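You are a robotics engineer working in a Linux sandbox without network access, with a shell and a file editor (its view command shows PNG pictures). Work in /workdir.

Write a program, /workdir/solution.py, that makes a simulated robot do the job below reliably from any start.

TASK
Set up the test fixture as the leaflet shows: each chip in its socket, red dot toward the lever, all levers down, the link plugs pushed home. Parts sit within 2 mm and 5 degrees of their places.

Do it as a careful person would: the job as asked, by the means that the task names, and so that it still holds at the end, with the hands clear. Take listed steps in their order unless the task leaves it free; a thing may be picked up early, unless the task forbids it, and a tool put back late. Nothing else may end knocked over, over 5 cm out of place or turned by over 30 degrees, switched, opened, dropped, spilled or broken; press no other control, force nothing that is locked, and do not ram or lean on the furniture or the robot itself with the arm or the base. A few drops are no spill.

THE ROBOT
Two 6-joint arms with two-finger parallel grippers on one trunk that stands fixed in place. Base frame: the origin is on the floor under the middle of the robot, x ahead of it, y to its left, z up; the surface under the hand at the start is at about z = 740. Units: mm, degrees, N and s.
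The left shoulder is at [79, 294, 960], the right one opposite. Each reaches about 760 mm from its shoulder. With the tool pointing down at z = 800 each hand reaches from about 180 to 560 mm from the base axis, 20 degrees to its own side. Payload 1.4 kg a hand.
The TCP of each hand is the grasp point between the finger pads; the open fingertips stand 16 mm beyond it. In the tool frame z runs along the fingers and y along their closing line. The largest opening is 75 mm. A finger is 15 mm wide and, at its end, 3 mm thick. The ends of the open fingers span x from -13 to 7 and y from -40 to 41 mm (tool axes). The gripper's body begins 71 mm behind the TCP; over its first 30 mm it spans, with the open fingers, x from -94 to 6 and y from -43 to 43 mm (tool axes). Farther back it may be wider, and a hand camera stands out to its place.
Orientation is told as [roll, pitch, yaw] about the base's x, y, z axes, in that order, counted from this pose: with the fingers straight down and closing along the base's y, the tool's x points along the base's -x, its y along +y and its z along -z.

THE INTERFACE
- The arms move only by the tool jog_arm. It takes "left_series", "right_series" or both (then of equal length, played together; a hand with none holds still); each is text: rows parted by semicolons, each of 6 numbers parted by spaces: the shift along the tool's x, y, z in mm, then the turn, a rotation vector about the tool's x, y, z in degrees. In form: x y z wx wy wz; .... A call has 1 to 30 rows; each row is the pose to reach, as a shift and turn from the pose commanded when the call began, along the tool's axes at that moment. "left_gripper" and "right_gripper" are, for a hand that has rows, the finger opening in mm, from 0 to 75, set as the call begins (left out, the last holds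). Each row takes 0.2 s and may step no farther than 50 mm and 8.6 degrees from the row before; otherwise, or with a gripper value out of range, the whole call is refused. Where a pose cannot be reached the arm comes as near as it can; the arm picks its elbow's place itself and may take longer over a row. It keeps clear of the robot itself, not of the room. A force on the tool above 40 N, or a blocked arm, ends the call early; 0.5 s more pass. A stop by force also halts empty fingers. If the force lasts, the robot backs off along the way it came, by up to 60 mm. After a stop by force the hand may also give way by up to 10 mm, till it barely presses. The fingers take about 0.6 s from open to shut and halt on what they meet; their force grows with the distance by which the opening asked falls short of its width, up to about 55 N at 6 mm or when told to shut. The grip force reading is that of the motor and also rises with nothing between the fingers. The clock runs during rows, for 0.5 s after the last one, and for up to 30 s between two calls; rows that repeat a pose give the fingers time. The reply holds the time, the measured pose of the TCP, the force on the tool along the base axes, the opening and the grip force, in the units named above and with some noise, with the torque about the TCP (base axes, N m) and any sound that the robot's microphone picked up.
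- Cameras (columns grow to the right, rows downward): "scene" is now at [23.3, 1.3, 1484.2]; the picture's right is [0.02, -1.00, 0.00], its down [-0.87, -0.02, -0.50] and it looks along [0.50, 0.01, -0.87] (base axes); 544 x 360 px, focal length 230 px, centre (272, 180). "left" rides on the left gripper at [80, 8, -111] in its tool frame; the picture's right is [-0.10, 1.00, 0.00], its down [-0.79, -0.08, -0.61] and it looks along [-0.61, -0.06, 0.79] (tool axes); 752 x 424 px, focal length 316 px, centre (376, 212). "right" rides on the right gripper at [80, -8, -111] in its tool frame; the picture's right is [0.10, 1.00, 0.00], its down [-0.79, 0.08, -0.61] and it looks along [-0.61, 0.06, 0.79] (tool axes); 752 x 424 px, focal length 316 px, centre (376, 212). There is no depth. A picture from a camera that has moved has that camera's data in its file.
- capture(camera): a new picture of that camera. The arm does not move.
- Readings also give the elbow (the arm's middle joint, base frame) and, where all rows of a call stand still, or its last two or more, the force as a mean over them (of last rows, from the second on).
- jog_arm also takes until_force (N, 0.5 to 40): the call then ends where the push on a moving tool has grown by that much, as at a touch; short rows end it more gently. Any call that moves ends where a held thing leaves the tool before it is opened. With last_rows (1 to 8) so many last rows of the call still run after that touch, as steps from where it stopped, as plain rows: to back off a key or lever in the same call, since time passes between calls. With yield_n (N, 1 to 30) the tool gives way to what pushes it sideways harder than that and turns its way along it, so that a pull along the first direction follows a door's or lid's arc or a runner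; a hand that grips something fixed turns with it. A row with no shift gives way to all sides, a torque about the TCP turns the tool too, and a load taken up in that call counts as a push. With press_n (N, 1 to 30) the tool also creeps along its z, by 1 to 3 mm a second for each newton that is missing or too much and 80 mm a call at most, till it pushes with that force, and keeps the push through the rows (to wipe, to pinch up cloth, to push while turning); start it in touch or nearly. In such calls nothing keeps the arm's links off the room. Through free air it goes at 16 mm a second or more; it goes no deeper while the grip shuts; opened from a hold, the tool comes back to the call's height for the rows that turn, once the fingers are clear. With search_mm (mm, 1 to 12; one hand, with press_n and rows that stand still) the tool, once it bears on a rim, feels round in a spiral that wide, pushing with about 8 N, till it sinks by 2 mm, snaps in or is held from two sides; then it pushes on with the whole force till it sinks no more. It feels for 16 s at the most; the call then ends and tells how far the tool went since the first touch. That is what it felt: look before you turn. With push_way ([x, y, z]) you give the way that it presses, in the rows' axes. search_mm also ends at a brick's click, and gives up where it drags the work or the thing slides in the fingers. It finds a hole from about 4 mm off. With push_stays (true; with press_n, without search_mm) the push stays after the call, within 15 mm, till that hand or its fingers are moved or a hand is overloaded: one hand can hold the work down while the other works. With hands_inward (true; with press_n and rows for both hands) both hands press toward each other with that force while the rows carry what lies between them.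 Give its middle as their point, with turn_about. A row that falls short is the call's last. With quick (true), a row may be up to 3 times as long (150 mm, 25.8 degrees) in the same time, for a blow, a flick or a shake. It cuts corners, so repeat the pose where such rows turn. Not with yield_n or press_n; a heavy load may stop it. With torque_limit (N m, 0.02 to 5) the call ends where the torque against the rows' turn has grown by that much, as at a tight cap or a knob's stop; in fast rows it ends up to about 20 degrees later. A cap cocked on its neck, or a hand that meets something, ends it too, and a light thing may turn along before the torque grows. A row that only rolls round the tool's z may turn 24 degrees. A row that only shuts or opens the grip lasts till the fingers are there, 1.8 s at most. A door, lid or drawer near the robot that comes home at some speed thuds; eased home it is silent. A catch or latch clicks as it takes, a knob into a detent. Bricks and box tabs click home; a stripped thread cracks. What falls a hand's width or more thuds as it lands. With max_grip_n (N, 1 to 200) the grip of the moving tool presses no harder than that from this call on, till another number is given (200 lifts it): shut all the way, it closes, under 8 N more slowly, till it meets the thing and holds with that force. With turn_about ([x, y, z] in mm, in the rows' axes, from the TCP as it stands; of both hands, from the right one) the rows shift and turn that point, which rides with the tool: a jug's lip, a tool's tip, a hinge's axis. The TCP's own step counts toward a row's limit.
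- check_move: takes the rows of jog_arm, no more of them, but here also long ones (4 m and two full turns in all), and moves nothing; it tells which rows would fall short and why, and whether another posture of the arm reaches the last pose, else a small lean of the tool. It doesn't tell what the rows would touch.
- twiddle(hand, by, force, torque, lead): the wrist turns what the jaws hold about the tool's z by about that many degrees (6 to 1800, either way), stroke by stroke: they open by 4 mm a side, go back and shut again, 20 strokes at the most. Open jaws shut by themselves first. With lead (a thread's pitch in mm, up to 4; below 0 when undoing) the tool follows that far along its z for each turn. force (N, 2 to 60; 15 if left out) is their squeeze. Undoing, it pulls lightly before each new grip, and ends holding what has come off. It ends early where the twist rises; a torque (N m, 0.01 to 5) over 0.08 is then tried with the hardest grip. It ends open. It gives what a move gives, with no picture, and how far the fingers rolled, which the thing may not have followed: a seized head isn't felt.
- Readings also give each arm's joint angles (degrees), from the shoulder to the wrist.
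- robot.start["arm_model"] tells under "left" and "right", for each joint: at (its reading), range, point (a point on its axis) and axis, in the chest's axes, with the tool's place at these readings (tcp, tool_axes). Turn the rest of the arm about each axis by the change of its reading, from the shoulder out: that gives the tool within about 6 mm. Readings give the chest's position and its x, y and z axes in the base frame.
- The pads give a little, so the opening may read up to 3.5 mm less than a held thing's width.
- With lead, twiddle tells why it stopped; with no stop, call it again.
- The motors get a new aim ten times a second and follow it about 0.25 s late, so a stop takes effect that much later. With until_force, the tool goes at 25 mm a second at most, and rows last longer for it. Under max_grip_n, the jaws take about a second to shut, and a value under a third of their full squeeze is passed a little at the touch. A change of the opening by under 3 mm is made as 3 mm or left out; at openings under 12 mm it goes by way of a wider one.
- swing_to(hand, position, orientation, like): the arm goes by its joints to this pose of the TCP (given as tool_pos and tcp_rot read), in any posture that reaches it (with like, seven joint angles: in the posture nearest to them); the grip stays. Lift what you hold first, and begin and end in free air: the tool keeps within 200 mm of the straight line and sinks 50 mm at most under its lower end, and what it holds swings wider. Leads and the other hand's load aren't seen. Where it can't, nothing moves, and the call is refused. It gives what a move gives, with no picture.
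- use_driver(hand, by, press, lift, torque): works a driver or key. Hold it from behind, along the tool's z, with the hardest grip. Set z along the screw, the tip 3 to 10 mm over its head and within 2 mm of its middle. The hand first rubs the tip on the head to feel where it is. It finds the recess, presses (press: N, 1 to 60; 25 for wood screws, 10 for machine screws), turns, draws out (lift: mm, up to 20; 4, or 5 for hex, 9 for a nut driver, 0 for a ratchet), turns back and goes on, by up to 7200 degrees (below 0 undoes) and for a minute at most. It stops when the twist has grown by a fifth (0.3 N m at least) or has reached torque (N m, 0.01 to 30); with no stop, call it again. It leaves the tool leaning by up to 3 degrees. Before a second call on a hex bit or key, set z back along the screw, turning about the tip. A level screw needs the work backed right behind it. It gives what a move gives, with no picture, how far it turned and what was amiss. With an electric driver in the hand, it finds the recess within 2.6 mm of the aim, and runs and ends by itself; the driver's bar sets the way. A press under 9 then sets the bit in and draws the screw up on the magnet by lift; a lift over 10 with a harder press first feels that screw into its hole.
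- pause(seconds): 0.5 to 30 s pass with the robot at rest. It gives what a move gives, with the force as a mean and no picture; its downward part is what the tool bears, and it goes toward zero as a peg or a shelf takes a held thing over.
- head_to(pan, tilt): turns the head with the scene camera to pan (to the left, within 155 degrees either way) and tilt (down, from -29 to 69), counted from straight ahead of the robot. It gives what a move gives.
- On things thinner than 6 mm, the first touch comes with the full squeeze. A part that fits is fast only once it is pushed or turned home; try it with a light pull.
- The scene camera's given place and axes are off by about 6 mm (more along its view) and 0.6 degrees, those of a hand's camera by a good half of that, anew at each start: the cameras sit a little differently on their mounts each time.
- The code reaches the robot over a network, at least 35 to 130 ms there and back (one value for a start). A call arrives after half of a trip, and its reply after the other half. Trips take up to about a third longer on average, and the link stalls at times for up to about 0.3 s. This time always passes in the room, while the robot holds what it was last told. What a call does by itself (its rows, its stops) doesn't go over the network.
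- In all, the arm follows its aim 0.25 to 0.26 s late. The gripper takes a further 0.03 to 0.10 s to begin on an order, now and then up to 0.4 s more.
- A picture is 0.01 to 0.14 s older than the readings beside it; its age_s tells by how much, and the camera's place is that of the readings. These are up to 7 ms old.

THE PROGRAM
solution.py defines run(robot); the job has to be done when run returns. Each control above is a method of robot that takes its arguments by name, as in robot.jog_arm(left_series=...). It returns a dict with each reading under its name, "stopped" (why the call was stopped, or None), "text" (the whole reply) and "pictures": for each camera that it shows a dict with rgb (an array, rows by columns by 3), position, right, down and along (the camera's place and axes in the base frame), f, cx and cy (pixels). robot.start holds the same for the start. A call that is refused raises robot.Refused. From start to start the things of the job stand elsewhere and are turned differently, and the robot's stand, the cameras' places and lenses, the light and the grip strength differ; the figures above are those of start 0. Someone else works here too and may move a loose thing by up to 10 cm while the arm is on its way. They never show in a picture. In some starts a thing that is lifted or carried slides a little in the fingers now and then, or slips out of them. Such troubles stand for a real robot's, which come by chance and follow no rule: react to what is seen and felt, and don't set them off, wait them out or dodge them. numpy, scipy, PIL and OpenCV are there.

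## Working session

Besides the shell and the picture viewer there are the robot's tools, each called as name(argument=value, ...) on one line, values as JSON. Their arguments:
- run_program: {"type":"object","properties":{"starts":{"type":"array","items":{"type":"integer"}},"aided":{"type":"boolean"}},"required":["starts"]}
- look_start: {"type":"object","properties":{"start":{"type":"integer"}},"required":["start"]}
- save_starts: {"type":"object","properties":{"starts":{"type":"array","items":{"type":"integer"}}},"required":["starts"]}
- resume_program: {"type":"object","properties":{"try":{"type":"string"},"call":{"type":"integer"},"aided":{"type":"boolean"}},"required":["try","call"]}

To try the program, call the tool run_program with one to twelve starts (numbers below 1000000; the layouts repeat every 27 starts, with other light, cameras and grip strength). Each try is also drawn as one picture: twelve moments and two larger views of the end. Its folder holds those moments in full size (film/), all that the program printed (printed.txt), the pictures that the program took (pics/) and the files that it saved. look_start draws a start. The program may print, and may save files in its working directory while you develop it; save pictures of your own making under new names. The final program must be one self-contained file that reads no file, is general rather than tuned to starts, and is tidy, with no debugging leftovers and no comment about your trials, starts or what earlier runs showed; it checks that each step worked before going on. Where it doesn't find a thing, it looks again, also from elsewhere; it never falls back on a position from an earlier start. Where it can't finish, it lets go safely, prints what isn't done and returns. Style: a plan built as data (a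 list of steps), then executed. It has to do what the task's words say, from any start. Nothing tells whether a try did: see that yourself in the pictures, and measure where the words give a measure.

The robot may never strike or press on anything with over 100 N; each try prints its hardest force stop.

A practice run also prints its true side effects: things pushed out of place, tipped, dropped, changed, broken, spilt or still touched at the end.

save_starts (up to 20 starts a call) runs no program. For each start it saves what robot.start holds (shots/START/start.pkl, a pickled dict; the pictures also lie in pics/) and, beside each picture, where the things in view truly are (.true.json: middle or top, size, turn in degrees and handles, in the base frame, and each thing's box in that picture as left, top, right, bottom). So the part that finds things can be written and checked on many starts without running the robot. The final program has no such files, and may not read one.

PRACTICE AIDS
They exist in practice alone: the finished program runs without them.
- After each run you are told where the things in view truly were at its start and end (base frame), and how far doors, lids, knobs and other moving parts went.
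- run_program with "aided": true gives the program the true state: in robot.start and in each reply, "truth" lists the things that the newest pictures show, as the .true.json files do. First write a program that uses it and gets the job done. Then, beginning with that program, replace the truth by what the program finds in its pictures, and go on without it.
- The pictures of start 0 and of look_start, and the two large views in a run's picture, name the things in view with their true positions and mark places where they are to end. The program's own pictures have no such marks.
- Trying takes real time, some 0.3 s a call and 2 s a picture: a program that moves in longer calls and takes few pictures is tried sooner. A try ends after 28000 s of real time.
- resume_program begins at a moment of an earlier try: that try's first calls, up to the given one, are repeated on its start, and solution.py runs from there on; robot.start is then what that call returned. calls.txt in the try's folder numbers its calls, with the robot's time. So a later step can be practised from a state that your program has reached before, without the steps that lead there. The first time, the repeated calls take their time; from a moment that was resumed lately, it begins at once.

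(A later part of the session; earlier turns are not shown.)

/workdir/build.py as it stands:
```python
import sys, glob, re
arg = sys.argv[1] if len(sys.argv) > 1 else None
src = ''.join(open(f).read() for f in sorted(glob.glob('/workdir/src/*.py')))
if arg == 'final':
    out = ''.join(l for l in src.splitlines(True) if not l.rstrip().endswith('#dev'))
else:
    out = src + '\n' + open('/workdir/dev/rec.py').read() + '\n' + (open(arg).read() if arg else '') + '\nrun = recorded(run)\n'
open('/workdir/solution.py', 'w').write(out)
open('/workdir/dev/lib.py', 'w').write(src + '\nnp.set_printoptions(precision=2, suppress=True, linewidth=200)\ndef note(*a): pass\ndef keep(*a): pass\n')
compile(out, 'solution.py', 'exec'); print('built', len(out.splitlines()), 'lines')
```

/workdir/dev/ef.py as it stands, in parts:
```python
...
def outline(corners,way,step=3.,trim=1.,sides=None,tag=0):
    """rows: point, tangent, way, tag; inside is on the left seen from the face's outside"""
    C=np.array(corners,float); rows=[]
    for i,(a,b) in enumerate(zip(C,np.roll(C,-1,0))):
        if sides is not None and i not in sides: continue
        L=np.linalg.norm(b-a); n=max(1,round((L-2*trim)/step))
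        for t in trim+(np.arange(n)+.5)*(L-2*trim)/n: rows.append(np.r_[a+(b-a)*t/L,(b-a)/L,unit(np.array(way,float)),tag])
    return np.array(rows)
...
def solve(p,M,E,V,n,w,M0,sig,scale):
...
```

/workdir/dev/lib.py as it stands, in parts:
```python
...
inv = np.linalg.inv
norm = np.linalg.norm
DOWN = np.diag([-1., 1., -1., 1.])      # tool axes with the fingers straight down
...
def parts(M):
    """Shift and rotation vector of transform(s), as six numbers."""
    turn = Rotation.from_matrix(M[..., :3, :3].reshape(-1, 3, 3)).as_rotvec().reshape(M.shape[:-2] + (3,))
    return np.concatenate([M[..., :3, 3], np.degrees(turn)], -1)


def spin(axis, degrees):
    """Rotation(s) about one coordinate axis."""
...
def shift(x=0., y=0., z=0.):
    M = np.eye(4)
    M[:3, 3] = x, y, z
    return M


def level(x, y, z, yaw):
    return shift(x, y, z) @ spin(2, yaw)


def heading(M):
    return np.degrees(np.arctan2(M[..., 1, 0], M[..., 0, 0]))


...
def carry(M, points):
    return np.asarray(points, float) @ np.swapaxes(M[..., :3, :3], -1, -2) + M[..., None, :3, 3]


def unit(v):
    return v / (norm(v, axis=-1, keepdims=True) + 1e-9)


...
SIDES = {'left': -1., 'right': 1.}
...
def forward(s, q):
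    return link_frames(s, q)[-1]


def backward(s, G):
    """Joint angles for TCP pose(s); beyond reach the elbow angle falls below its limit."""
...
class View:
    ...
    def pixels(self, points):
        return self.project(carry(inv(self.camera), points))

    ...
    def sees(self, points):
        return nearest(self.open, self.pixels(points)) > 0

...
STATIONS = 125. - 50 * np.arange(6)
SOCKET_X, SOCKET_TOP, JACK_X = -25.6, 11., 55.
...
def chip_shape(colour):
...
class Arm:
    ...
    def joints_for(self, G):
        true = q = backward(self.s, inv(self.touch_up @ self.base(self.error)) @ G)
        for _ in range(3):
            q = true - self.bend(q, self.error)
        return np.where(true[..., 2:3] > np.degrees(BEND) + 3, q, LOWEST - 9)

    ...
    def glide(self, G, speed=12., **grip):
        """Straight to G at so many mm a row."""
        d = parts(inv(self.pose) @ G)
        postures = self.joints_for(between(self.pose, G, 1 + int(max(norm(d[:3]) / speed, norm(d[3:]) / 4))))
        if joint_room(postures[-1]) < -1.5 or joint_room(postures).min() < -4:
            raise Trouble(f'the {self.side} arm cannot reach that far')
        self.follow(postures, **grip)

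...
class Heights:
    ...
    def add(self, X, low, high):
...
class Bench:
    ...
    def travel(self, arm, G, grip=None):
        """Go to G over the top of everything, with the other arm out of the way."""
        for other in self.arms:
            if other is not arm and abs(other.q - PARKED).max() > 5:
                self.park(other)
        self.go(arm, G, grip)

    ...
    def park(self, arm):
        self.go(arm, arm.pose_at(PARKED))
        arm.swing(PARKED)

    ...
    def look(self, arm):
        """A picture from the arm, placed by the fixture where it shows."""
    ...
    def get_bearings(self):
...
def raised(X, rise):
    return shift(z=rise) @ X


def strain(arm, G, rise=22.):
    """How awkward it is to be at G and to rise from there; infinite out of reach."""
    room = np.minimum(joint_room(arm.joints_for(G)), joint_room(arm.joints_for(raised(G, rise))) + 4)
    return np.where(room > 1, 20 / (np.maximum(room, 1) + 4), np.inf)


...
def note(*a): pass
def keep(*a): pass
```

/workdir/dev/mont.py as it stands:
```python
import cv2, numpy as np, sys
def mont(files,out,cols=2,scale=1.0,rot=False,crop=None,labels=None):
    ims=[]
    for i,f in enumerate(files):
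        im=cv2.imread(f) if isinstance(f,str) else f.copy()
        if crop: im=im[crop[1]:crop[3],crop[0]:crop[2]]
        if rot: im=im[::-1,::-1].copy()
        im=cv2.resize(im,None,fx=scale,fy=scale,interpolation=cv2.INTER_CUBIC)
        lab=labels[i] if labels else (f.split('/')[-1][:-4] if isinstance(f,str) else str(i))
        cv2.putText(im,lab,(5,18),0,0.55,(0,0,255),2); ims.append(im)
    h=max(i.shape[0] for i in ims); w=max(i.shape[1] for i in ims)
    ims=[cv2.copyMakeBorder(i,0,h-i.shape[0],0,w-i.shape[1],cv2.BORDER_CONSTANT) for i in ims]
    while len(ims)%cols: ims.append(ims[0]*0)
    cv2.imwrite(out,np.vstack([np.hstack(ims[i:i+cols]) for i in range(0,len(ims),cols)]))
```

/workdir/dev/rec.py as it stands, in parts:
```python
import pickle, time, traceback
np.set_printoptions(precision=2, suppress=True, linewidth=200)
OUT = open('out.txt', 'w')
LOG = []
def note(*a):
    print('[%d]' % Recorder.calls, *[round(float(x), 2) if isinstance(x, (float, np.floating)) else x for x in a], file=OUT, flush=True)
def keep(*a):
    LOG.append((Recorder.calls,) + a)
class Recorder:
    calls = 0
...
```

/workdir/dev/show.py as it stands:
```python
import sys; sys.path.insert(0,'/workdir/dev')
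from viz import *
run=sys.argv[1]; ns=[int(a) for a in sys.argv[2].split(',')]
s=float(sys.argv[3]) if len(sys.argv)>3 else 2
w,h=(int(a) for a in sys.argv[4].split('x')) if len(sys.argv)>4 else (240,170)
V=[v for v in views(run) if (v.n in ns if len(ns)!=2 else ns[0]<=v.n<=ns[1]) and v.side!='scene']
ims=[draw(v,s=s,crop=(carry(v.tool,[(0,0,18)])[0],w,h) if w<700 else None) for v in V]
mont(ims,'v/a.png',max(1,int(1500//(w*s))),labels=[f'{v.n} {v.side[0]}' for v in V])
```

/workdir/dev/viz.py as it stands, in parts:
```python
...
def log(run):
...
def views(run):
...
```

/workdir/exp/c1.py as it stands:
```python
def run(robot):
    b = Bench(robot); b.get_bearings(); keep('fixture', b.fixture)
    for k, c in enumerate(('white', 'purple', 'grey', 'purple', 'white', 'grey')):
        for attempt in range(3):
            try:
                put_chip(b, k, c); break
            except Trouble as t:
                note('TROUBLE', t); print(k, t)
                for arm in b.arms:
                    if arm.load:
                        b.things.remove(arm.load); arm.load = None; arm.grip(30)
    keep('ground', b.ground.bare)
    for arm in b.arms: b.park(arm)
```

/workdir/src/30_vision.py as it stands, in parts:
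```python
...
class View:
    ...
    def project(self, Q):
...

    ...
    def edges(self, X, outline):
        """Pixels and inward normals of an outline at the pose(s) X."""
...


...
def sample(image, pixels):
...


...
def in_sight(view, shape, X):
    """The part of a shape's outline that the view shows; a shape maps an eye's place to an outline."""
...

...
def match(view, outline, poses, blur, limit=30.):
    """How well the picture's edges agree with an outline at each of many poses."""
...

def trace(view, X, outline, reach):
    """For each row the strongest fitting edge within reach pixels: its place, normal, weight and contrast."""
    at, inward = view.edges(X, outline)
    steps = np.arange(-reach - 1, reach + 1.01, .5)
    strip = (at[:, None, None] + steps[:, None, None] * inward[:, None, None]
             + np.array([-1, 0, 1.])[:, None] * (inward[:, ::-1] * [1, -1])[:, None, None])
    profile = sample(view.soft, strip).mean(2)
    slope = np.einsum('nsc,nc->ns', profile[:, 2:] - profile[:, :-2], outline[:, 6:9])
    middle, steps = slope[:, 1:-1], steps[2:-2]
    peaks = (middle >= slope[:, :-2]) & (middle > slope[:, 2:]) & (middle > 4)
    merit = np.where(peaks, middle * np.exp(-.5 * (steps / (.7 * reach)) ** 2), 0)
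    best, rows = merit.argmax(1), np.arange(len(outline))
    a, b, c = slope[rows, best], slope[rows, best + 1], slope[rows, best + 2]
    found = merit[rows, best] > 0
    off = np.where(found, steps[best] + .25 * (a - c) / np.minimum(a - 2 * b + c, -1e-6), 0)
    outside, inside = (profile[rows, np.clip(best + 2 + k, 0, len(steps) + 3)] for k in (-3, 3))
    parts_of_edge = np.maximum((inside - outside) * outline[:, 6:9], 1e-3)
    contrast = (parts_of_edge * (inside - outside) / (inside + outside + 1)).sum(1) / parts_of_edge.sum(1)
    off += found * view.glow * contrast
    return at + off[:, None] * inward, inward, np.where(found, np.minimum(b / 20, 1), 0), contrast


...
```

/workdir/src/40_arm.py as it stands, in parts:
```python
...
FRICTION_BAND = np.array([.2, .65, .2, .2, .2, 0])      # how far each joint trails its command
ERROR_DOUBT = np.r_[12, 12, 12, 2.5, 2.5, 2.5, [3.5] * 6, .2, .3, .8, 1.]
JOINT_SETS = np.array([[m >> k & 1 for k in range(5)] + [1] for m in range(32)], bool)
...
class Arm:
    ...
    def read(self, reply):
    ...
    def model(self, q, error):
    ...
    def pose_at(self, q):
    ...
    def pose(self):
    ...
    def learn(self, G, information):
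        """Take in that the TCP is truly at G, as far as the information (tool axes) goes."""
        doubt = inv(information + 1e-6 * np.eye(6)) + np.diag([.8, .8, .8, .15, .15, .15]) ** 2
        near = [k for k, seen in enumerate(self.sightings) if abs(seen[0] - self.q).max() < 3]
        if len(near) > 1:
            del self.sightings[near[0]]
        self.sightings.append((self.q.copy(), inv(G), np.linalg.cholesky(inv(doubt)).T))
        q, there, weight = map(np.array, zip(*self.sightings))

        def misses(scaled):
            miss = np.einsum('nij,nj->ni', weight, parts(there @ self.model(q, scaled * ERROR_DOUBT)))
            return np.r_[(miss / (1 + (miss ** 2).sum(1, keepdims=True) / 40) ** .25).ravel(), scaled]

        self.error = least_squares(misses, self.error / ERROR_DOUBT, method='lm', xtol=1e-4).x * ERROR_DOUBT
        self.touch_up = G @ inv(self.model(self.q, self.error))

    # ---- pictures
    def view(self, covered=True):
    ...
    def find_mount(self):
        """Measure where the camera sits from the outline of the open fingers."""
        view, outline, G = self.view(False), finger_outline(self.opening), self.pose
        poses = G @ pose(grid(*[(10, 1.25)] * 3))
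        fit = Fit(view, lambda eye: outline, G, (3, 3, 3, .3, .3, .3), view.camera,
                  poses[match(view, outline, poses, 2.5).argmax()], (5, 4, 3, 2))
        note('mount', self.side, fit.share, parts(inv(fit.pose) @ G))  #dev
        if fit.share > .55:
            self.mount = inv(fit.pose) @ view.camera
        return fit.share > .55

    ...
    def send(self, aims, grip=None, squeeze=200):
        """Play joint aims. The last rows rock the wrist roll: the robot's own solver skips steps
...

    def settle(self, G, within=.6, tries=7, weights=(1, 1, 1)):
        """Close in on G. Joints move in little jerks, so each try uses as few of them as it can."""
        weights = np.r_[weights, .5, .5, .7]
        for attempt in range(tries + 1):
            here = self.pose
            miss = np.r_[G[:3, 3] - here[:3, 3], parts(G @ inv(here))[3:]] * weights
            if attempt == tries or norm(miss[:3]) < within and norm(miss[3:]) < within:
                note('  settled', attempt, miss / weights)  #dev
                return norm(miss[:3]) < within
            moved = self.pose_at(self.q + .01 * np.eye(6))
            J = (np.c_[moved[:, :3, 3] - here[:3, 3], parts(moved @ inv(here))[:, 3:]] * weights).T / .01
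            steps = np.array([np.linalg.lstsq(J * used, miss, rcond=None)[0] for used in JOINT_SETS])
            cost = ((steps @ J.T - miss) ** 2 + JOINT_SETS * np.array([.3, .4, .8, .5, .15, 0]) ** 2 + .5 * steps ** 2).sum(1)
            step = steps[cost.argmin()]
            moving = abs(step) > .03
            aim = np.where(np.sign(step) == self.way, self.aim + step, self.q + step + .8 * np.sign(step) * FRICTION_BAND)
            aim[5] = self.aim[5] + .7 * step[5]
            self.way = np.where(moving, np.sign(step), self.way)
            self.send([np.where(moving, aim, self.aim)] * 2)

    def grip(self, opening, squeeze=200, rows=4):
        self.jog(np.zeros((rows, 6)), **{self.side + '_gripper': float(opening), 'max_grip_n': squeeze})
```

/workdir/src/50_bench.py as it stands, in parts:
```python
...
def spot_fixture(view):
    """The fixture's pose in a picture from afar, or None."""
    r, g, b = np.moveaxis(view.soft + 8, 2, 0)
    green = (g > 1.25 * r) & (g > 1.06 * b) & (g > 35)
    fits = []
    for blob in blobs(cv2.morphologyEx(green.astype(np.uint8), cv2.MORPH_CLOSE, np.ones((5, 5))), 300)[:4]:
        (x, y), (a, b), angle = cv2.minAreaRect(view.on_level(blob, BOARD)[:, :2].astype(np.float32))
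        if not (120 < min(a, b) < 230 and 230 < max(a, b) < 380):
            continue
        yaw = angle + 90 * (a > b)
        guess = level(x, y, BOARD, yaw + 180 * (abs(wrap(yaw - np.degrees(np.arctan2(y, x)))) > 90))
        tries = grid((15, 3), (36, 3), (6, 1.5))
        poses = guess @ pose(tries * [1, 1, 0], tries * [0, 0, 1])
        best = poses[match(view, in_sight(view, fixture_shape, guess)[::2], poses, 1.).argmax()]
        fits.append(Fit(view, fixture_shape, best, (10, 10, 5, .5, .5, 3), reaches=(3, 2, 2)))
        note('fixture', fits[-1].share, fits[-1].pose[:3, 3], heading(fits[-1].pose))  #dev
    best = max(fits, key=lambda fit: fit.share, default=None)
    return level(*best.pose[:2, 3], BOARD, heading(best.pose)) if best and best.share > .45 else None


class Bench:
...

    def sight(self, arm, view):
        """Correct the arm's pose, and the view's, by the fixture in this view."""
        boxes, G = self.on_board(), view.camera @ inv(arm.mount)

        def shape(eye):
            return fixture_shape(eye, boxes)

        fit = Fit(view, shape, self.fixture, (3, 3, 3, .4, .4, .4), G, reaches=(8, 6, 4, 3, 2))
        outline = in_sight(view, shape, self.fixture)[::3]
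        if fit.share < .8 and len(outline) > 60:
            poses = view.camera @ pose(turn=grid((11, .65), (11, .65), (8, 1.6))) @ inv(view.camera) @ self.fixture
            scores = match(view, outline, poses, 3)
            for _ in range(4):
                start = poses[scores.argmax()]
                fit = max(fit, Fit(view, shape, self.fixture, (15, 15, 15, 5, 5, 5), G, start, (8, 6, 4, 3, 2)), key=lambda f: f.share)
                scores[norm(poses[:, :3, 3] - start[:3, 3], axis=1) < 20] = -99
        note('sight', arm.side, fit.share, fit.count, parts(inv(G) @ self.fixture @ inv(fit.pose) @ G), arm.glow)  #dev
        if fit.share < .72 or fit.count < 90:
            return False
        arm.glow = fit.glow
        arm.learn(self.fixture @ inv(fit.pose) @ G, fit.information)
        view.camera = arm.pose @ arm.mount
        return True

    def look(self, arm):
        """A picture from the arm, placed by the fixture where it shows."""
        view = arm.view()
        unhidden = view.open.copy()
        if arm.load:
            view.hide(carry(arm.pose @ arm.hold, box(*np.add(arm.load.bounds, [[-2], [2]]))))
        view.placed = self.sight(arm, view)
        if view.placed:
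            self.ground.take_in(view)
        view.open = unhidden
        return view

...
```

```bash
cd /workdir && python3 - <<'E'
s=open('src/30_vision.py').read()
i=s.index('def trace(')
s=s[:i]+'''def trace(view, X, outline, reach, adapt=False):
    """For each row the strongest fitting edge within reach pixels: its place, normal, weight and
    contrast. With adapt, the change of colour is taken from the picture itself."""
    at, inward = view.edges(X, outline)
    steps = np.arange(-reach - 1, reach + 1.01, .5)
    strip = (at[:, None, None] + steps[:, None, None] * inward[:, None, None]
             + np.array([-1, 0, 1.])[:, None] * (inward[:, ::-1] * [1, -1])[:, None, None])
    profile, change = sample(view.soft, strip).mean(2), outline[:, 6:9]
    if adapt:
        change = unit(profile[:, -3:].mean(1) - profile[:, :3].mean(1) + 20 * change)
    slope = np.einsum('nsc,nc->ns', profile[:, 2:] - profile[:, :-2], change)
    middle, steps = slope[:, 1:-1], steps[2:-2]
    peaks = (middle >= slope[:, :-2]) & (middle > slope[:, 2:]) & (middle > 4)
    merit = np.where(peaks, middle * np.exp(-.5 * (steps / (.7 * reach)) ** 2), 0)
    best, rows = merit.argmax(1), np.arange(len(outline))
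    a, b, c = slope[rows, best], slope[rows, best + 1], slope[rows, best + 2]
    found = merit[rows, best] > 0
    outside, inside = (profile[rows, np.clip(best + 2 + k, 0, len(steps) + 3)] for k in (-3, 3))
    shares = np.maximum((inside - outside) * change, 1e-3)
    contrast = (shares * (inside - outside) / (inside + outside + 1)).sum(1) / shares.sum(1)
    off = found * (steps[best] + .25 * (a - c) / np.minimum(a - 2 * b + c, -1e-6) + view.glow * contrast)
    return at + off[:, None] * inward, inward, found * np.minimum(b / 20, 1), contrast


class Fit:
    """A shape fitted to views, beginning at start. It is expected at the pose guess, give or take
    doubt (three shifts, three turns) along the axes of the frame about. Gives the pose, the share
    and the number of outline rows that agree, and what the pictures tell in that frame. The edges
    of a small thing count for less, and may stand against any background."""

    def __init__(self, views, shape, guess, doubt, about=None, start=None, reaches=(8, 6, 4, 3, 2), small=True):
        about = guess if about is None else about
        local = inv(about) @ guess
        change = np.eye(4) if start is None else inv(about) @ start @ inv(local)
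        prior = 1 / np.array(doubt, float) ** 2
        self.pose, self.share, self.count, self.information = guess, 0., 0, np.zeros((6, 6))
        for reach in reaches:
            X = about @ change @ local
            outlines = [(view, in_sight(view, shape, X)) for view in views]
            traces = [(view, rows[:, :3], *trace(view, X, rows, reach, small and reach < 3)) for view, rows in outlines if len(rows) >= 8]
            if not traces:
                return
            for _ in range(4):
                miss, J, weight, contrast = map(np.concatenate, zip(*(self.misses(about, change @ local, *each) for each in traces)))
                W = weight / (1 + (miss / (.4 * reach)) ** 2) ** 2 / (2. if small else .7) ** 2
                information = J.T @ (J * W[:, None])
                step = -np.linalg.solve(information + np.diag(prior), J.T @ (W * miss) + prior * parts(change))
                change = pose(step[:3], step[3:]) @ change
        agree = (weight > .3) & (abs(miss) < 1)
        self.pose, self.share, self.count, self.information = about @ change @ local, agree.mean(), agree.sum(), information
        self.glow = views[0].glow + (W * miss * contrast).sum() / ((W * contrast ** 2).sum() + 30)

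    @staticmethod
    def misses(about, X, view, points, target, inward, weight, contrast):
        seen, P = inv(view.camera) @ about, carry(X, points)
        Q = carry(seen, P)
        pull = np.c_[inward, -(inward * Q[:, :2]).sum(1) / Q[:, 2]] * view.f / Q[:, 2:] @ seen[:3, :3]
        return ((view.project(Q) - target) * inward).sum(1), np.c_[pull, np.radians(np.cross(P, pull))], weight, contrast


'''
open('src/30_vision.py','w').write(s)

s=open('src/40_arm.py').read()
s=s.replace('''Fit(view, lambda eye: outline, G, (3, 3, 3, .3, .3, .3), view.camera,
                  poses[match(view, outline, poses, 2.5).argmax()], (5, 4, 3, 2))''','''Fit([view], lambda eye: outline, G, (3, 3, 3, .3, .3, .3), view.camera,
                  poses[match(view, outline, poses, 2.5).argmax()], (5, 4, 3, 2), False)''')
i=s.index('    def settle(');j=s.index('    def grip(')
s=s[:i]+'''    def settle(self, X, at=np.eye(4), within=.6, tries=6, weights=(1, 1, 1, .5, .5, .7)):
        """Bring the frame at (in the tool's) to X. Joints move in little jerks, so each try uses
        as few of them as it can."""
        weights = np.array(weights, float)
        for attempt in range(tries + 1):
            here = self.pose @ at
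            miss = np.r_[X[:3, 3] - here[:3, 3], parts(X @ inv(here))[3:]] * weights
            if attempt == tries or norm(miss[:3]) < within and norm(miss[3:]) < within:
                note('  settled', attempt, miss / weights)  #dev
                return norm(miss[:3]) < within
            moved = self.pose_at(self.q + .01 * np.eye(6)) @ at
            J = (np.c_[moved[:, :3, 3] - here[:3, 3], parts(moved @ inv(here))[:, 3:]] * weights).T / .01
            steps = np.array([np.linalg.lstsq(J * used, miss, rcond=None)[0] for used in JOINT_SETS])
            cost = ((steps @ J.T - miss) ** 2 + JOINT_SETS * np.array([.3, .4, .8, .5, .15, 0]) ** 2 + .5 * steps ** 2).sum(1)
            step = steps[cost.argmin()]
            moving = abs(step) > .03
            aim = np.where(np.sign(step) == self.way, self.aim + step, self.q + step + .8 * np.sign(step) * FRICTION_BAND)
            aim[5] = self.aim[5] + .7 * step[5]
            self.way = np.where(moving, np.sign(step), self.way)
            self.send([np.where(moving, aim, self.aim)] * 2)

'''+s[j:]
open('src/40_arm.py','w').write(s)

s=open('src/50_bench.py').read()
s=s.replace("Fit(view, fixture_shape, best, (10, 10, 5, .5, .5, 3), reaches=(3, 2, 2))","Fit([view], fixture_shape, best, (10, 10, 5, .5, .5, 3), reaches=(3, 2, 2), small=False)")
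s=s.replace("Fit(view, shape, self.fixture, (3, 3, 3, .4, .4, .4), G, reaches=(8, 6, 4, 3, 2))","Fit([view], shape, self.fixture, (3, 3, 3, .4, .4, .4), G, small=False)")
s=s.replace("Fit(view, shape, self.fixture, (15, 15, 15, 5, 5, 5), G, start, (8, 6, 4, 3, 2))","Fit([view], shape, self.fixture, (15, 15, 15, 5, 5, 5), G, start, small=False)")
open('src/50_bench.py','w').write(s)
E
cat > /tmp/a.py <<'E'
import sys; sys.path.insert(0,'/workdir/dev')
from viz import *
# two-view triangulation of the chips in sockets
for run,pairs in (('014_start1',((0,56,70),(0,56,82),(0,82,117),(1,82,95),(2,117,154),(3,164,203),(4,223,260))),('014_start2',((0,51,73),(0,51,95),(1,95,134),(2,158,222),(2,158,237),(3,237,273),(3,237,288)))):
    V={v.n:v for v in views(run)}; F=[l for l in log(run) if l[1]=='fixture'][0][2]
    for k,a,b in pairs:
        vs=[]
        for n in (a,b):
            v=V[n]; f=Fit([v],fixture_shape,F,(3,3,3,.4,.4,.4),v.tool,small=False); v.camera=F@inv(f.pose)@v.camera; vs.append(v)
        seat=F@shift(SOCKET_X,STATIONS[k],15.3); sh=chip_shape(('white','purple','grey','purple','white','grey')[k])
        f=Fit(vs,sh,seat,(4,4,4,3,4,3)); g=Fit(vs[:1],sh,seat,(4,4,4,3,4,3))
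        ang=np.degrees(np.arccos(unit(vs[0].camera[:3,3]-seat[:3,3])@unit(vs[1].camera[:3,3]-seat[:3,3])))
        print(run,k,a,b,round(ang),round(f.share,2),parts(inv(seat)@f.pose),'  single',round(g.share,2),parts(inv(seat)@g.pose))
E
python3 build.py exp/c1.py; python3 /tmp/a.py
```

```text
built 1226 lines
014_start1 0 56 70 19 0.99 [-1.71 -0.27  1.53 -0.46  3.66  0.61]   single 1.0 [ 0.09 -0.38 -0.05 -0.19  2.59  0.83]
014_start1 0 56 82 19 1.0 [-1.72 -0.28  1.53 -0.55  3.62  0.62]   single 1.0 [ 0.09 -0.38 -0.05 -0.19  2.59  0.84]
014_start1 0 82 117 17 0.99 [-2.   -0.35  1.83 -0.67  3.68  0.39]   single 1.0 [-0.41  0.37 -0.29 -0.02  2.63  0.17]
014_start1 1 82 95 22 0.99 [-0.2  -0.15  0.21  0.51 -0.1   0.14]   single 1.0 [-0.38 -0.12  0.53 -0.08 -0.52  0.24]
014_start1 2 117 154 23 0.99 [-1.07  0.01  0.33  1.41  0.14 -0.17]   single 1.0 [-0.86  0.01  0.14  0.04 -0.03 -0.16]
014_start1 3 164 203 20 0.93 [-0.3  -0.04  0.31  1.08  0.01 -0.21]   single 0.99 [-0.47 -0.03  0.46  0.05  0.05 -0.18]
014_start1 4 223 260 18 1.0 [ 0.02 -0.09 -0.08 -0.64 -0.14 -0.  ]   single 1.0 [ 0.89 -0.06 -1.25 -0.14 -0.96  0.07]
014_start2 0 51 73 22 1.0 [-1.7  -0.43  1.81 -0.32  3.55  0.72]   single 1.0 [ 0.53 -0.59 -0.38 -0.04  2.35  0.94]
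014_start2 0 51 95 22 1.0 [-1.71 -0.44  1.79 -0.39  3.64  0.73]   single 1.0 [ 0.54 -0.59 -0.38 -0.02  2.34  0.93]
014_start2 1 95 134 18 0.99 [-0.86  0.17  0.46  1.08 -0.01 -0.  ]   single 0.99 [-1.    0.16  0.52  0.16  0.06 -0.03]
014_start2 2 158 222 16 0.95 [-1.4   0.06  2.14  0.51  1.67 -0.72]   single 0.94 [-0.32  0.16  0.9   0.06  0.81 -0.47]
014_start2 2 158 237 16 0.94 [-1.39  0.05  2.15  0.3   1.66 -0.75]   single 0.94 [-0.33  0.17  0.9   0.05  0.8  -0.47]
014_start2 3 237 273 16 0.87 [-0.17  0.02  0.42  0.63 -0.33 -0.26]   single 1.0 [-0.27  0.03  0.49 -0.02 -0.2  -0.22]
014_start2 3 237 288 18 0.96 [-0.25  0.    0.54  1.16 -0.19 -0.25]   single 1.0 [-0.3   0.02  0.53 -0.   -0.15 -0.24]
```

```bash
cd /workdir && cat > /tmp/a.py <<'E'
import sys; sys.path.insert(0,'/workdir/dev')
from viz import *
def knob(p,y,eye):
    c=np.array([p[0],y+p[1],p[2]]); ray=unit(c-eye); u=unit(np.cross(ray,[0,0,1.])); w=np.cross(ray,u); a=(np.arange(16)+.5)*np.pi/8
    n=np.cos(a)[:,None]*u+np.sin(a)[:,None]*w; r=np.array([p[3],p[3],p[4]])
    P=c+n*r**2/norm(n*r,axis=1,keepdims=True)+np.sign(n[:,2:])*[0,0,p[5]]
    return np.c_[P,np.cross(n,ray),np.tile(unit(np.array([1,.3,.6])),(16,1))]
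D=[]
for run in ('014_start1','014_start2'):
    F=[l for l in log(run) if l[1]=='fixture'][0][2]
    for v in views(run)[3:30]:
        if v.side=='scene': continue
        f=Fit([v],fixture_shape,F,(15,15,15,5,5,5),v.tool,small=False)
        if f.share>.9 and f.count>300: v.camera=inv(f.pose)@v.camera; D.append(v)
p=np.array([-56,13,30,3.7,4,1.5])
for reach in (4,3,2):
    T=[]
    for v in D:
        for y in STATIONS:
            o=knob(p,y,v.camera[:3,3]); m=v.sees(o[:,:3])
            if m.sum()>8: T.append((v,y,m)+trace(v,np.eye(4),o[m],reach)[:3])
    res=lambda p:np.concatenate([((v.pixels(knob(p,y,v.camera[:3,3])[m,:3])-t)*n).sum(1)*w for v,y,m,t,n,w in T])
    r=least_squares(res,p,loss='cauchy',f_scale=.5,max_nfev=10); p=r.x; print(len(T),p,np.median(abs(r.fun)))
E
python3 /tmp/a.py
```

```text
132 [-56.    13.5   29.79   3.46   3.53   2.44] 0.18561496021818727
132 [-56.    13.48  29.76   3.6    4.13   1.93] 0.17193270602263433
132 [-56.    13.48  29.76   3.55   3.91   2.14] 0.1610406163576663
```

```bash
cd /workdir && cat > src/75_levers.py <<'E'
# ---------------------------------------------------------------- levers
# Lever frame: the pivot, z along the lever.

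KNOB_OUT, KNOB_RADIUS, KNOB_STRETCH = 22.3, 3.6, 2.4


def lever_at(bench, station, angle):
    return bench.fixture @ shift(-56, STATIONS[station] + 13.5, 7.4) @ spin(1, -angle)


def knob_shape(eye):
    ray = unit(np.array([0, 0, KNOB_OUT]) - eye)
    across, a = unit(np.cross(ray, [0, 0, 1.])), (np.arange(16)[:, None] + .5) * np.pi / 8
    outward = np.cos(a) * across + np.sin(a) * np.cross(ray, across)
    points = KNOB_RADIUS * outward + (KNOB_OUT + KNOB_STRETCH * np.sign(outward[:, 2:])) * [0, 0, 1]
    return np.c_[points, np.cross(outward, ray), np.tile(unit(np.array([1, .3, .6])), (16, 1))]


def lever_angle(bench, view, station):
    """How far a lever has been turned down, or None where the view doesn't show it."""
    angles = np.arange(-2, 96, 1.)
    poses = lever_at(bench, station, angles)
    outlines = np.array([np.c_[carry(X, rows[:, :3]), rows[:, 3:6] @ X[:3, :3].T, rows[:, 6:]]
                         for X in poses for rows in [knob_shape((inv(X) @ view.camera)[:3, 3])]]).reshape(-1, 9)
    target, inward, weight, _ = trace(view, np.eye(4), outlines, 2)
    miss = ((view.pixels(outlines[:, :3]) - target) * inward).sum(1)
    scores = (weight * np.exp(-miss ** 2) * view.sees(outlines[:, :3])).reshape(len(angles), -1).mean(1)
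    note('  lever', station, angles[scores.argmax()], scores.max(), np.sort(scores[abs(angles - angles[scores.argmax()]) > 8])[-1])  #dev
    return angles[scores.argmax()] if scores.max() > .4 else None


def lever_touch(bench, station, angle, pitch, back=0.):
    """The tool pose whose fingers' front lies against the knob, less back mm."""
    X, R = lever_at(bench, station, angle), spin(2, heading(bench.fixture)) @ spin(1, pitch) @ DOWN
    normal = R[:3, 0]
    point = carry(X, [(0, 0, KNOB_OUT - KNOB_STRETCH * np.clip(4 * normal @ X[:3, 2], -1, 1))])[0] - (KNOB_RADIUS + back) * normal
    return shift(*point) @ R @ shift(-6, 0, -11.5)


E
cat > exp/l1.py <<'E'
def run(robot):
    b = Bench(robot); b.get_bearings(); keep('fixture', b.fixture)
    for k in range(6):
        pitch = -35
        arm = min(b.arms, key=lambda a: strain(a, lever_touch(b, k, 0, pitch, 6)))
        b.travel(arm, raised(lever_touch(b, k, 0, pitch, 6), 25), 0)
        lever_angle(b, b.look(arm), k)
        arm.glide(lever_touch(b, k, 0, pitch, 4), 6); b.look(arm); arm.settle(lever_touch(b, k, 0, pitch, 3), within=1, tries=3)
        for a in list(range(0, 91, 15)) + [-4, -8, -14]:
            G = lever_touch(b, k, a, pitch) if a >= 0 else raised(lever_touch(b, k, 90, pitch), a)
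            arm.send([arm.joints_for(G)] * 2)
            note(k, a, arm.side, 'lag', (inv(b.fixture) @ G)[:3, 3] - (inv(b.fixture) @ arm.pose)[:3, 3], arm.force)
            if k < 2 and a in (0, 30, 60, 90, -14): lever_angle(b, b.look(arm), k)
        arm.glide(raised(arm.pose, 25), 6)
        lever_angle(b, b.look(arm), k); b.levers_down.add(k)
    for arm in b.arms: b.park(arm)
E
python3 build.py exp/l1.py
```

```text
built 1268 lines
```

run_program(starts=[3])

```text
start 3: the program ran to its end; ended at 211 s after 150 calls; force stops 0; side effects: none; picture: runs/015_start3/film.png
truly, at the start (base frame, mm): white chip middle [519.0, 237.0, 755.0], turned -62.0 degrees; purple chip middle [426.0, 242.0, 755.0], turned 118.0 degrees; grey chip middle [541.0, 194.0, 755.0], turned -62.0 degrees; purple chip middle [470.0, 157.0, 755.0], turned -62.0 degrees; white chip middle [448.0, 200.0, 755.0], turned 118.0 degrees; grey chip middle [497.0, 279.0, 755.0], turned -62.0 degrees; red link plug middle [508.0, -294.0, 746.0], turned -47.0 degrees; yellow link plug middle [645.0, -241.0, 746.0], turned 15.0 degrees; blue link plug middle [646.0, -165.0, 746.0], turned 77.0 degrees; white link plug middle [688.0, -353.0, 746.0], turned -104.0 degrees; plug holder middle [490.0, -350.0, 751.0], turned -90.0 degrees; socket six lever middle [454.0, -181.0, 801.0], turned to 0.0 degrees (shut 90.0, open 0.0); chip rest middle [483.0, 218.0, 748.0], turned -62.0 degrees; socket five lever middle [454.0, -131.0, 801.0], turned to 0.0 degrees (shut 90.0, open 0.0)
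truly, at the end (base frame, mm): white chip middle [519.0, 237.0, 755.0], turned -62.0 degrees; purple chip middle [426.0, 242.0, 755.0], turned 118.0 degrees; grey chip middle [541.0, 194.0, 755.0], turned -62.0 degrees; purple chip middle [470.0, 157.0, 755.0], turned -62.0 degrees; white chip middle [448.0, 200.0, 755.0], turned 118.0 degrees; grey chip middle [497.0, 279.0, 755.0], turned -62.0 degrees; red link plug middle [508.0, -294.0, 746.0], turned -47.0 degrees; yellow link plug middle [645.0, -241.0, 746.0], turned 15.0 degrees; blue link plug middle [646.0, -165.0, 746.0], turned 77.0 degrees; white link plug middle [688.0, -353.0, 746.0], turned -104.0 degrees; plug holder middle [490.0, -350.0, 751.0], turned -90.0 degrees; socket six lever middle [454.0, -181.0, 801.0], turned to 0.1 degrees (shut 90.0, open 0.0); chip rest middle [483.0, 218.0, 748.0], turned -62.0 degrees; socket five lever middle [454.0, -131.0, 801.0], turned to 0.2 degrees (shut 90.0, open 0.0); socket four lever middle [454.0, -81.0, 801.0], turned to 0.1 degrees (shut 90.0, open 0.0); socket one lever middle [454.0, 69.0, 801.0], turned to 0.1 degrees (shut 90.0, open 0.0)
truly, parts that move: socket six lever turns from 90 (shut) to 0 (open) degrees: 0 at the start, 0 to 0.1 on the way, 0.1 at the end; socket five lever turns from 90 (shut) to 0 (open) degrees: 0 at the start, 0 to 0.2 on the way, 0.2 at the end; socket one lever turns from 90 (shut) to 0 (open) degrees: 0 at the start, 0 to 0.1 on the way, 0.1 at the end; socket four lever turns from 90 (shut) to 0 (open) degrees: 0 at the start, 0 to 0.1 on the way, 0.1 at the end; socket two lever turns from 90 (shut) to 0 (open) degrees: 0 at the start, 0 to 0.1 on the way, 0.1 at the end; socket three lever turns from 90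 (shut) to 0 (open) degrees: 0 at the start, 0 to 0.1 on the way, 0.1 at the end
```

```bash
cd /workdir && grep -v sight runs/015_start3/out.txt | sed -n 4,42p | cut -c1-100; python3 dev/show.py 015_start3 27,48 2 180x150
```

```text
[29]   lever 0 0.0 0.9 0.24
[31]   settled 0 [-0.52 -0.11 -0.31 -0.09 -0.03  0.04]
[32] 0 0 left lag [-1.52 -0.13  0.02] [-0.6  1.  -0.4]
[33]   lever 0 -2.0 0.46 0.26
[34] 0 15 left lag [-6.85 -0.51 -0.46] [ 2.5 -2.2  0.4]
[35] 0 30 left lag [-11.58  -0.05  -3.93] [ 2.8 -0.1 -0.4]
[36]   lever 0 0.0 0.4 0.28
[37] 0 45 left lag [-15.09   0.65  -7.8 ] [ 3.8 -0.2  0.9]
[38] 0 60 left lag [-17.76   0.94 -12.07] [ 3.1 -1.8  0.5]
[39]   lever 0 0.0 0.4 0.19
[40] 0 75 left lag [-20.15   0.6  -16.59] [2.4 0.8 4.6]
[41] 0 90 left lag [-21.35   0.88 -21.22] [3.1 0.9 3.7]
[42]   lever 0 1.0 0.45 0.23
[43] 0 -4 left lag [-21.56   0.76 -24.77] [-0.2  2.1  5.7]
[44] 0 -8 left lag [-23.74   4.12 -26.06] [1.1 1.2 6.3]
[45] 0 -14 left lag [-18.34   8.41 -19.17] [0.5 0.8 3.6]
[46]   lever 0 0.0 0.27 0.15
[48]   lever 0 1.0 0.8 0.24
[50]   lever 1 0.0 0.85 0.24
[53]   settled 1 [-0.42  0.17  0.6   0.01 -0.13 -0.11]
[54] 1 0 left lag [-1.9  -0.15  0.46] [0.4 0.4 0.3]
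[55]   lever 1 0.0 0.4 0.22
[56] 1 15 left lag [-6.97  0.59  0.22] [ 1.8 -0.8 -0.3]
[57] 1 30 left lag [-11.69   1.04  -3.37] [1.8 0.1 0.2]
[58]   lever 1 0.0 0.38 0.23
[59] 1 45 left lag [-15.21   0.63  -8.4 ] [ 3.8 -1.9  1.4]
[60] 1 60 left lag [-17.6    1.11 -12.69] [2.5 0.  1.1]
[61]   lever 1 0.0 0.38 0.22
[62] 1 75 left lag [-20.43   1.16 -16.51] [1.5 1.6 2.1]
[63] 1 90 left lag [-21.13   1.35 -21.25] [3.4 1.  3.9]
[64]   lever 1 0.0 0.36 0.24
[65] 1 -4 left lag [-22.46   1.83 -24.55] [2.2 0.5 5.5]
[66] 1 -8 left lag [-22.68   2.11 -27.46] [0.4 3.7 5.9]
[67] 1 -14 left lag [-13.73   7.74 -19.53] [-1.3  1.3  4.5]
[68]   lever 1 59.0 0.16 0.13
[70]   lever 1 0.0 0.64 0.29
[74]   lever 2 0.0 0.81 0.22
[77]   settled 1 [-0.55  0.31  0.56  0.33 -0.03 -0.18]
[78] 2 0 right lag [-1.54  0.49  1.06] [0.1 0.4 0.1]
```

View /workdir/v/a.png

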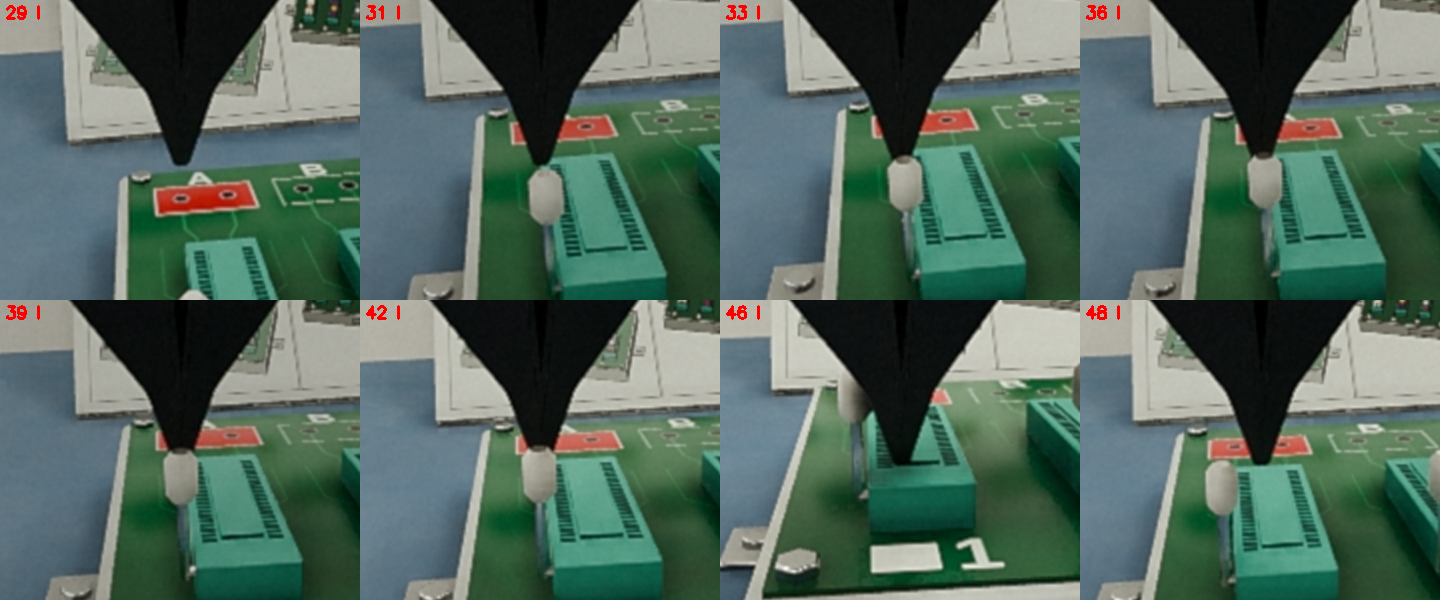

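```bash
cd /workdir && cat > dev/stiff.py <<'E'
import sys; sys.path.insert(0,'/workdir/dev')
from viz import *
def jac(s,q):
    G=forward(s,q); M=forward(s,q+.01*np.eye(6)); return np.c_[(M[:,:3,3]-G[:3,3])/1000,np.radians(parts(M@inv(G))[:,3:])].T/np.radians(.01)
for run in sys.argv[1:]:
    cmd={}; D={'left':[],'right':[]}
    for l in log(run):
        if l[1]!='call': continue
        n,_,name,kw,d=l
        if name=='swing_to': side=kw['hand']; cmd[side]=forward(SIDES[side],np.delete(kw['like'],2))
        elif name=='jog_arm':
            side='left' if 'left_series' in kw else 'right'; r=np.array([[float(x) for x in row.split()] for row in kw[side+'_series'].split(';')]); s=SIDES[side]
            cmd[side]=cmd[side]@pose(r[-1,:3],r[-1,3:]); q=np.delete(d[side+'_joint angles'],2); c=backward(s,cmd[side])
            if d['stopped']: cmd[side]=forward(s,q); continue
            D[side].append(np.r_[c-q,-jac(s,q).T@np.r_[d[side+'_ft_force'],d[side+'_ft_torque']]])
    for side,A in D.items():
        A=np.array(A)
        if not len(A): continue
        k=[np.polyfit(A[:,j],A[:,6+j],1) for j in range(6)]
        print(run,side,len(A),'K',np.array([x[0] for x in k]).round(3),'off',np.array([x[1] for x in k]),'res',np.array([np.std(A[:,6+j]-np.polyval(k[j],A[:,j])) for j in range(6)]),'range',np.ptp(A[:,:6],axis=0))
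E
python3 dev/stiff.py 015_start3 014_start1; grep sight runs/015_start3/out.txt | sed -n 9,24p
```

```text
015_start3 left 35 K [1.11 0.91 1.17 0.3  0.19 0.11] off [ 0.01  0.36 -0.11 -0.01 -0.01  0.03] res [0.28 0.58 0.65 0.44 0.12 0.08] range [1.13 3.11 2.16 2.92 3.07 1.4 ]
015_start3 right 68 K [0.85 0.84 1.06 0.18 0.21 0.08] off [ 0.    0.46  0.09  0.15  0.03 -0.  ] res [0.27 0.53 0.5  0.4  0.09 0.06] range [0.92 3.   2.14 4.22 2.57 0.74]
014_start1 left 109 K [ 0.43  0.26  0.63  0.33  0.06 -0.01] off [-0.01  0.04  0.    0.04  0.01 -0.03] res [0.2  0.39 0.64 0.51 0.09 0.05] range [0.91 1.93 1.53 1.44 1.05 1.33]
014_start1 right 69 K [0.41 0.26 0.7  0.62 0.02 0.06] off [-0.   -0.06 -0.05  0.05  0.01 -0.  ] res [0.22 0.48 0.77 0.59 0.09 0.07] range [0.73 1.98 1.27 1.   0.79 0.55]
[29] sight left 0.96 516 [-2.57  0.22 -0.92  0.48 -0.14  0.07] 0.63
[31] sight left 0.96 468 [ 0.3   0.21  0.09 -0.01 -0.06 -0.08] 0.67
[33] sight left 0.94 462 [ 0.28  0.15 -0.07 -0.01  0.05  0.01] 0.67
[36] sight left 0.95 443 [-0.29  0.34  0.37 -0.13 -0.1   0.01] 0.69
[39] sight left 0.88 383 [-0.81  0.59  0.07 -0.16 -0.14 -0.03] 0.7
[42] sight left 0.87 361 [-0.44  0.22 -0.22  0.01 -0.07  0.03] 0.69
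[46] sight left 0.87 335 [ 0.52 -0.66 -0.41  0.18  0.1  -0.03] 0.67
[48] sight left 0.91 429 [ 1.57 -0.96  0.62  0.15  0.26  0.1 ] 0.69
[50] sight left 0.96 557 [-0.16 -0.68  0.44  0.12  0.1   0.  ] 0.72
[52] sight left 0.96 536 [-0.2   0.47 -0.17  0.03 -0.04 -0.13] 0.68
[55] sight left 0.95 534 [ 0.62 -0.29  0.12 -0.02 -0.    0.19] 0.68
[58] sight left 0.95 523 [-0.52  0.68  0.1  -0.15 -0.04 -0.17] 0.69
[61] sight left 0.91 490 [-0.58  0.6   0.28 -0.15 -0.12 -0.03] 0.71
[64] sight left 0.91 473 [-0.66  0.29 -0.32 -0.05 -0.06  0.01] 0.71
[68] sight left 0.88 438 [ 1.07 -0.88 -0.63  0.19  0.14  0.06] 0.7
[70] sight left 0.91 498 [ 1.51 -0.68  0.85  0.14  0.23  0.11] 0.71
```

```bash
cd /workdir && python3 - <<'E'
s=open('src/40_arm.py').read()
s=s.replace("ERROR_DOUBT =","STIFFNESS = np.array([1.3, 1.2, 1.3, .175, .175, .175])     # N m for each degree that a joint is held back\nERROR_DOUBT =")
s=s.replace('''    def grip(self''','''    def lean(self, G, force, point, rows=4):
        """Press with a force (N, base axes) at a point of the tool that is held back at G: each
        joint is sent beyond its place by as much as its share of the force demands."""
        q = self.joints_for(G)
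        places = carry(self.pose_at(q + np.r_[np.zeros((1, 6)), .01 * np.eye(6)]), [point])[:, 0]
        torques = (places[1:] - places[0]) @ force / np.radians(.01) / 1000
        self.send(list(np.linspace(self.aim, q + torques / STIFFNESS, rows + 1)[1:]))

    def grip(self''')
open('src/40_arm.py','w').write(s)
s=open('src/50_bench.py').read()
s=s.replace("def sight(self, arm, view):","def sight(self, arm, view, pressing=False):").replace("def look(self, arm):","def look(self, arm, pressing=False):").replace("self.sight(arm, view)","self.sight(arm, view, pressing)")
s=s.replace('''        arm.glow = fit.glow
        arm.learn(self.fixture @ inv(fit.pose) @ G, fit.information)
''','''        G, arm.glow = self.fixture @ inv(fit.pose) @ G, fit.glow
        if not pressing:
            arm.learn(G, fit.information)
        arm.touch_up = G @ inv(arm.model(arm.q, arm.error))
''')
open('src/50_bench.py','w').write(s)
s=open('src/40_arm.py').read()
s=s.replace("        self.touch_up = G @ inv(self.model(self.q, self.error))\n","")
open('src/40_arm.py','w').write(s)
s=open('src/75_levers.py').read()
s=s[:s.index('def lever_touch')]+'''KNOB_GRIP = np.array([0, 0, 12.])       # where the knob sits between the pads


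def at_knob(bench, station, angle, pitch):
    knob = carry(lever_at(bench, station, angle), [(0, 0, KNOB_OUT)])[0]
    return level(*knob, heading(bench.fixture)) @ spin(1, pitch) @ DOWN @ shift(*-KNOB_GRIP)


'''
open('src/75_levers.py','w').write(s)
E
cat > exp/l1.py <<'E'
def run(robot):
    b = Bench(robot); b.get_bearings(); keep('fixture', b.fixture)
    for k in (0, 3, 5):
        pitch = -20
        G = at_knob(b, k, 0, pitch)
        arm = min(b.arms, key=lambda a: strain(a, G))
        b.travel(arm, raised(G, 22), 18)
        lever_angle(b, b.look(arm), k)
        arm.glide(G, 6); b.look(arm); arm.settle(G, within=.8, tries=3)
        arm.grip(0, 30, 6); note('gripped', arm.opening)
        F, a = 4, 0
        try:
            for i in range(22):
                way = -lever_at(b, k, min(a + 10, 90))[:3, 0]
                arm.lean(at_knob(b, k, a, pitch), F * way, KNOB_GRIP, 2)
                v = b.look(arm, True)
                p = carry(inv(lever_at(b, k, 0)) @ arm.pose, [KNOB_GRIP])[0]
                now = np.degrees(np.arctan2(-p[0], p[2]))
                note(k, arm.side, 'F', F, 'angle', now, 'r', norm(p[::2]), 'y', p[1], 'seen', lever_angle(b, v, k), arm.force, parts(inv(G) @ arm.pose)[3:], arm.opening)
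                if now < a + 3: F += 2
                a = np.clip(now, 0, 90)
                if a > 88 or F > 28: break
        except Trouble as t:
            note('TROUBLE', t); print(t)
        arm.lean(arm.pose, np.zeros(3), KNOB_GRIP, 5); b.look(arm, True)
        arm.grip(15)
        arm.glide(raised(arm.pose, 25), 6)
        lever_angle(b, b.look(arm), k); b.levers_down.add(k); note(arm.error[12:])
    for arm in b.arms: b.park(arm)
E
python3 build.py exp/l1.py
```

```text
built 1291 lines
```

run_program(starts=[3])

```text
start 3: the program ran to its end; ended at 158 s after 122 calls; force stops 0; side effects: none; picture: runs/016_start3/film.png
truly, at the start (base frame, mm): white chip middle [519.0, 237.0, 755.0], turned -62.0 degrees; purple chip middle [426.0, 242.0, 755.0], turned 118.0 degrees; grey chip middle [541.0, 194.0, 755.0], turned -62.0 degrees; purple chip middle [470.0, 157.0, 755.0], turned -62.0 degrees; white chip middle [448.0, 200.0, 755.0], turned 118.0 degrees; grey chip middle [497.0, 279.0, 755.0], turned -62.0 degrees; red link plug middle [508.0, -294.0, 746.0], turned -47.0 degrees; yellow link plug middle [645.0, -241.0, 746.0], turned 15.0 degrees; blue link plug middle [646.0, -165.0, 746.0], turned 77.0 degrees; white link plug middle [688.0, -353.0, 746.0], turned -104.0 degrees; plug holder middle [490.0, -350.0, 751.0], turned -90.0 degrees; socket six lever middle [454.0, -181.0, 801.0], turned to 0.0 degrees (shut 90.0, open 0.0); chip rest middle [483.0, 218.0, 748.0], turned -62.0 degrees; socket five lever middle [454.0, -131.0, 801.0], turned to 0.0 degrees (shut 90.0, open 0.0)
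truly, at the end (base frame, mm): white chip middle [519.0, 237.0, 755.0], turned -62.0 degrees; purple chip middle [426.0, 242.0, 755.0], turned 118.0 degrees; grey chip middle [541.0, 194.0, 755.0], turned -62.0 degrees; purple chip middle [470.0, 157.0, 755.0], turned -62.0 degrees; white chip middle [448.0, 200.0, 755.0], turned 118.0 degrees; grey chip middle [497.0, 279.0, 755.0], turned -62.0 degrees; red link plug middle [508.0, -294.0, 746.0], turned -47.0 degrees; yellow link plug middle [645.0, -241.0, 746.0], turned 15.0 degrees; blue link plug middle [646.0, -165.0, 746.0], turned 77.0 degrees; white link plug middle [688.0, -353.0, 746.0], turned -104.0 degrees; plug holder middle [490.0, -350.0, 751.0], turned -90.0 degrees; socket six lever middle [434.0, -181.0, 781.0], turned to 90.0 degrees (shut 90.0, open 0.0); chip rest middle [483.0, 218.0, 748.0], turned -62.0 degrees; socket five lever middle [454.0, -131.0, 801.0], turned to 0.0 degrees (shut 90.0, open 0.0); socket four lever middle [434.0, -81.0, 783.0], turned to 85.5 degrees (shut 90.0, open 0.0); socket one lever middle [434.0, 69.0, 782.0], turned to 86.3 degrees (shut 90.0, open 0.0)
truly, parts that move: socket six lever turns from 90 (shut) to 0 (open) degrees: 0 at the start, 0 to 90 on the way, 90 at the end; socket five lever turns from 90 (shut) to 0 (open) degrees: 0 at the start, 0 to 0 on the way, 0 at the end; socket one lever turns from 90 (shut) to 0 (open) degrees: 0 at the start, 0 to 86.3 on the way, 86.3 at the end; socket four lever turns from 90 (shut) to 0 (open) degrees: 0 at the start, 0 to 85.5 on the way, 85.5 at the end; socket two lever turns from 90 (shut) to 0 (open) degrees: 0 at the start, 0 to 0 on the way, 0 at the end; socket three lever turns from 90 (shut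) to 0 (open) degrees: 0 at the start, 0 to 0 on the way, 0 at the end
```

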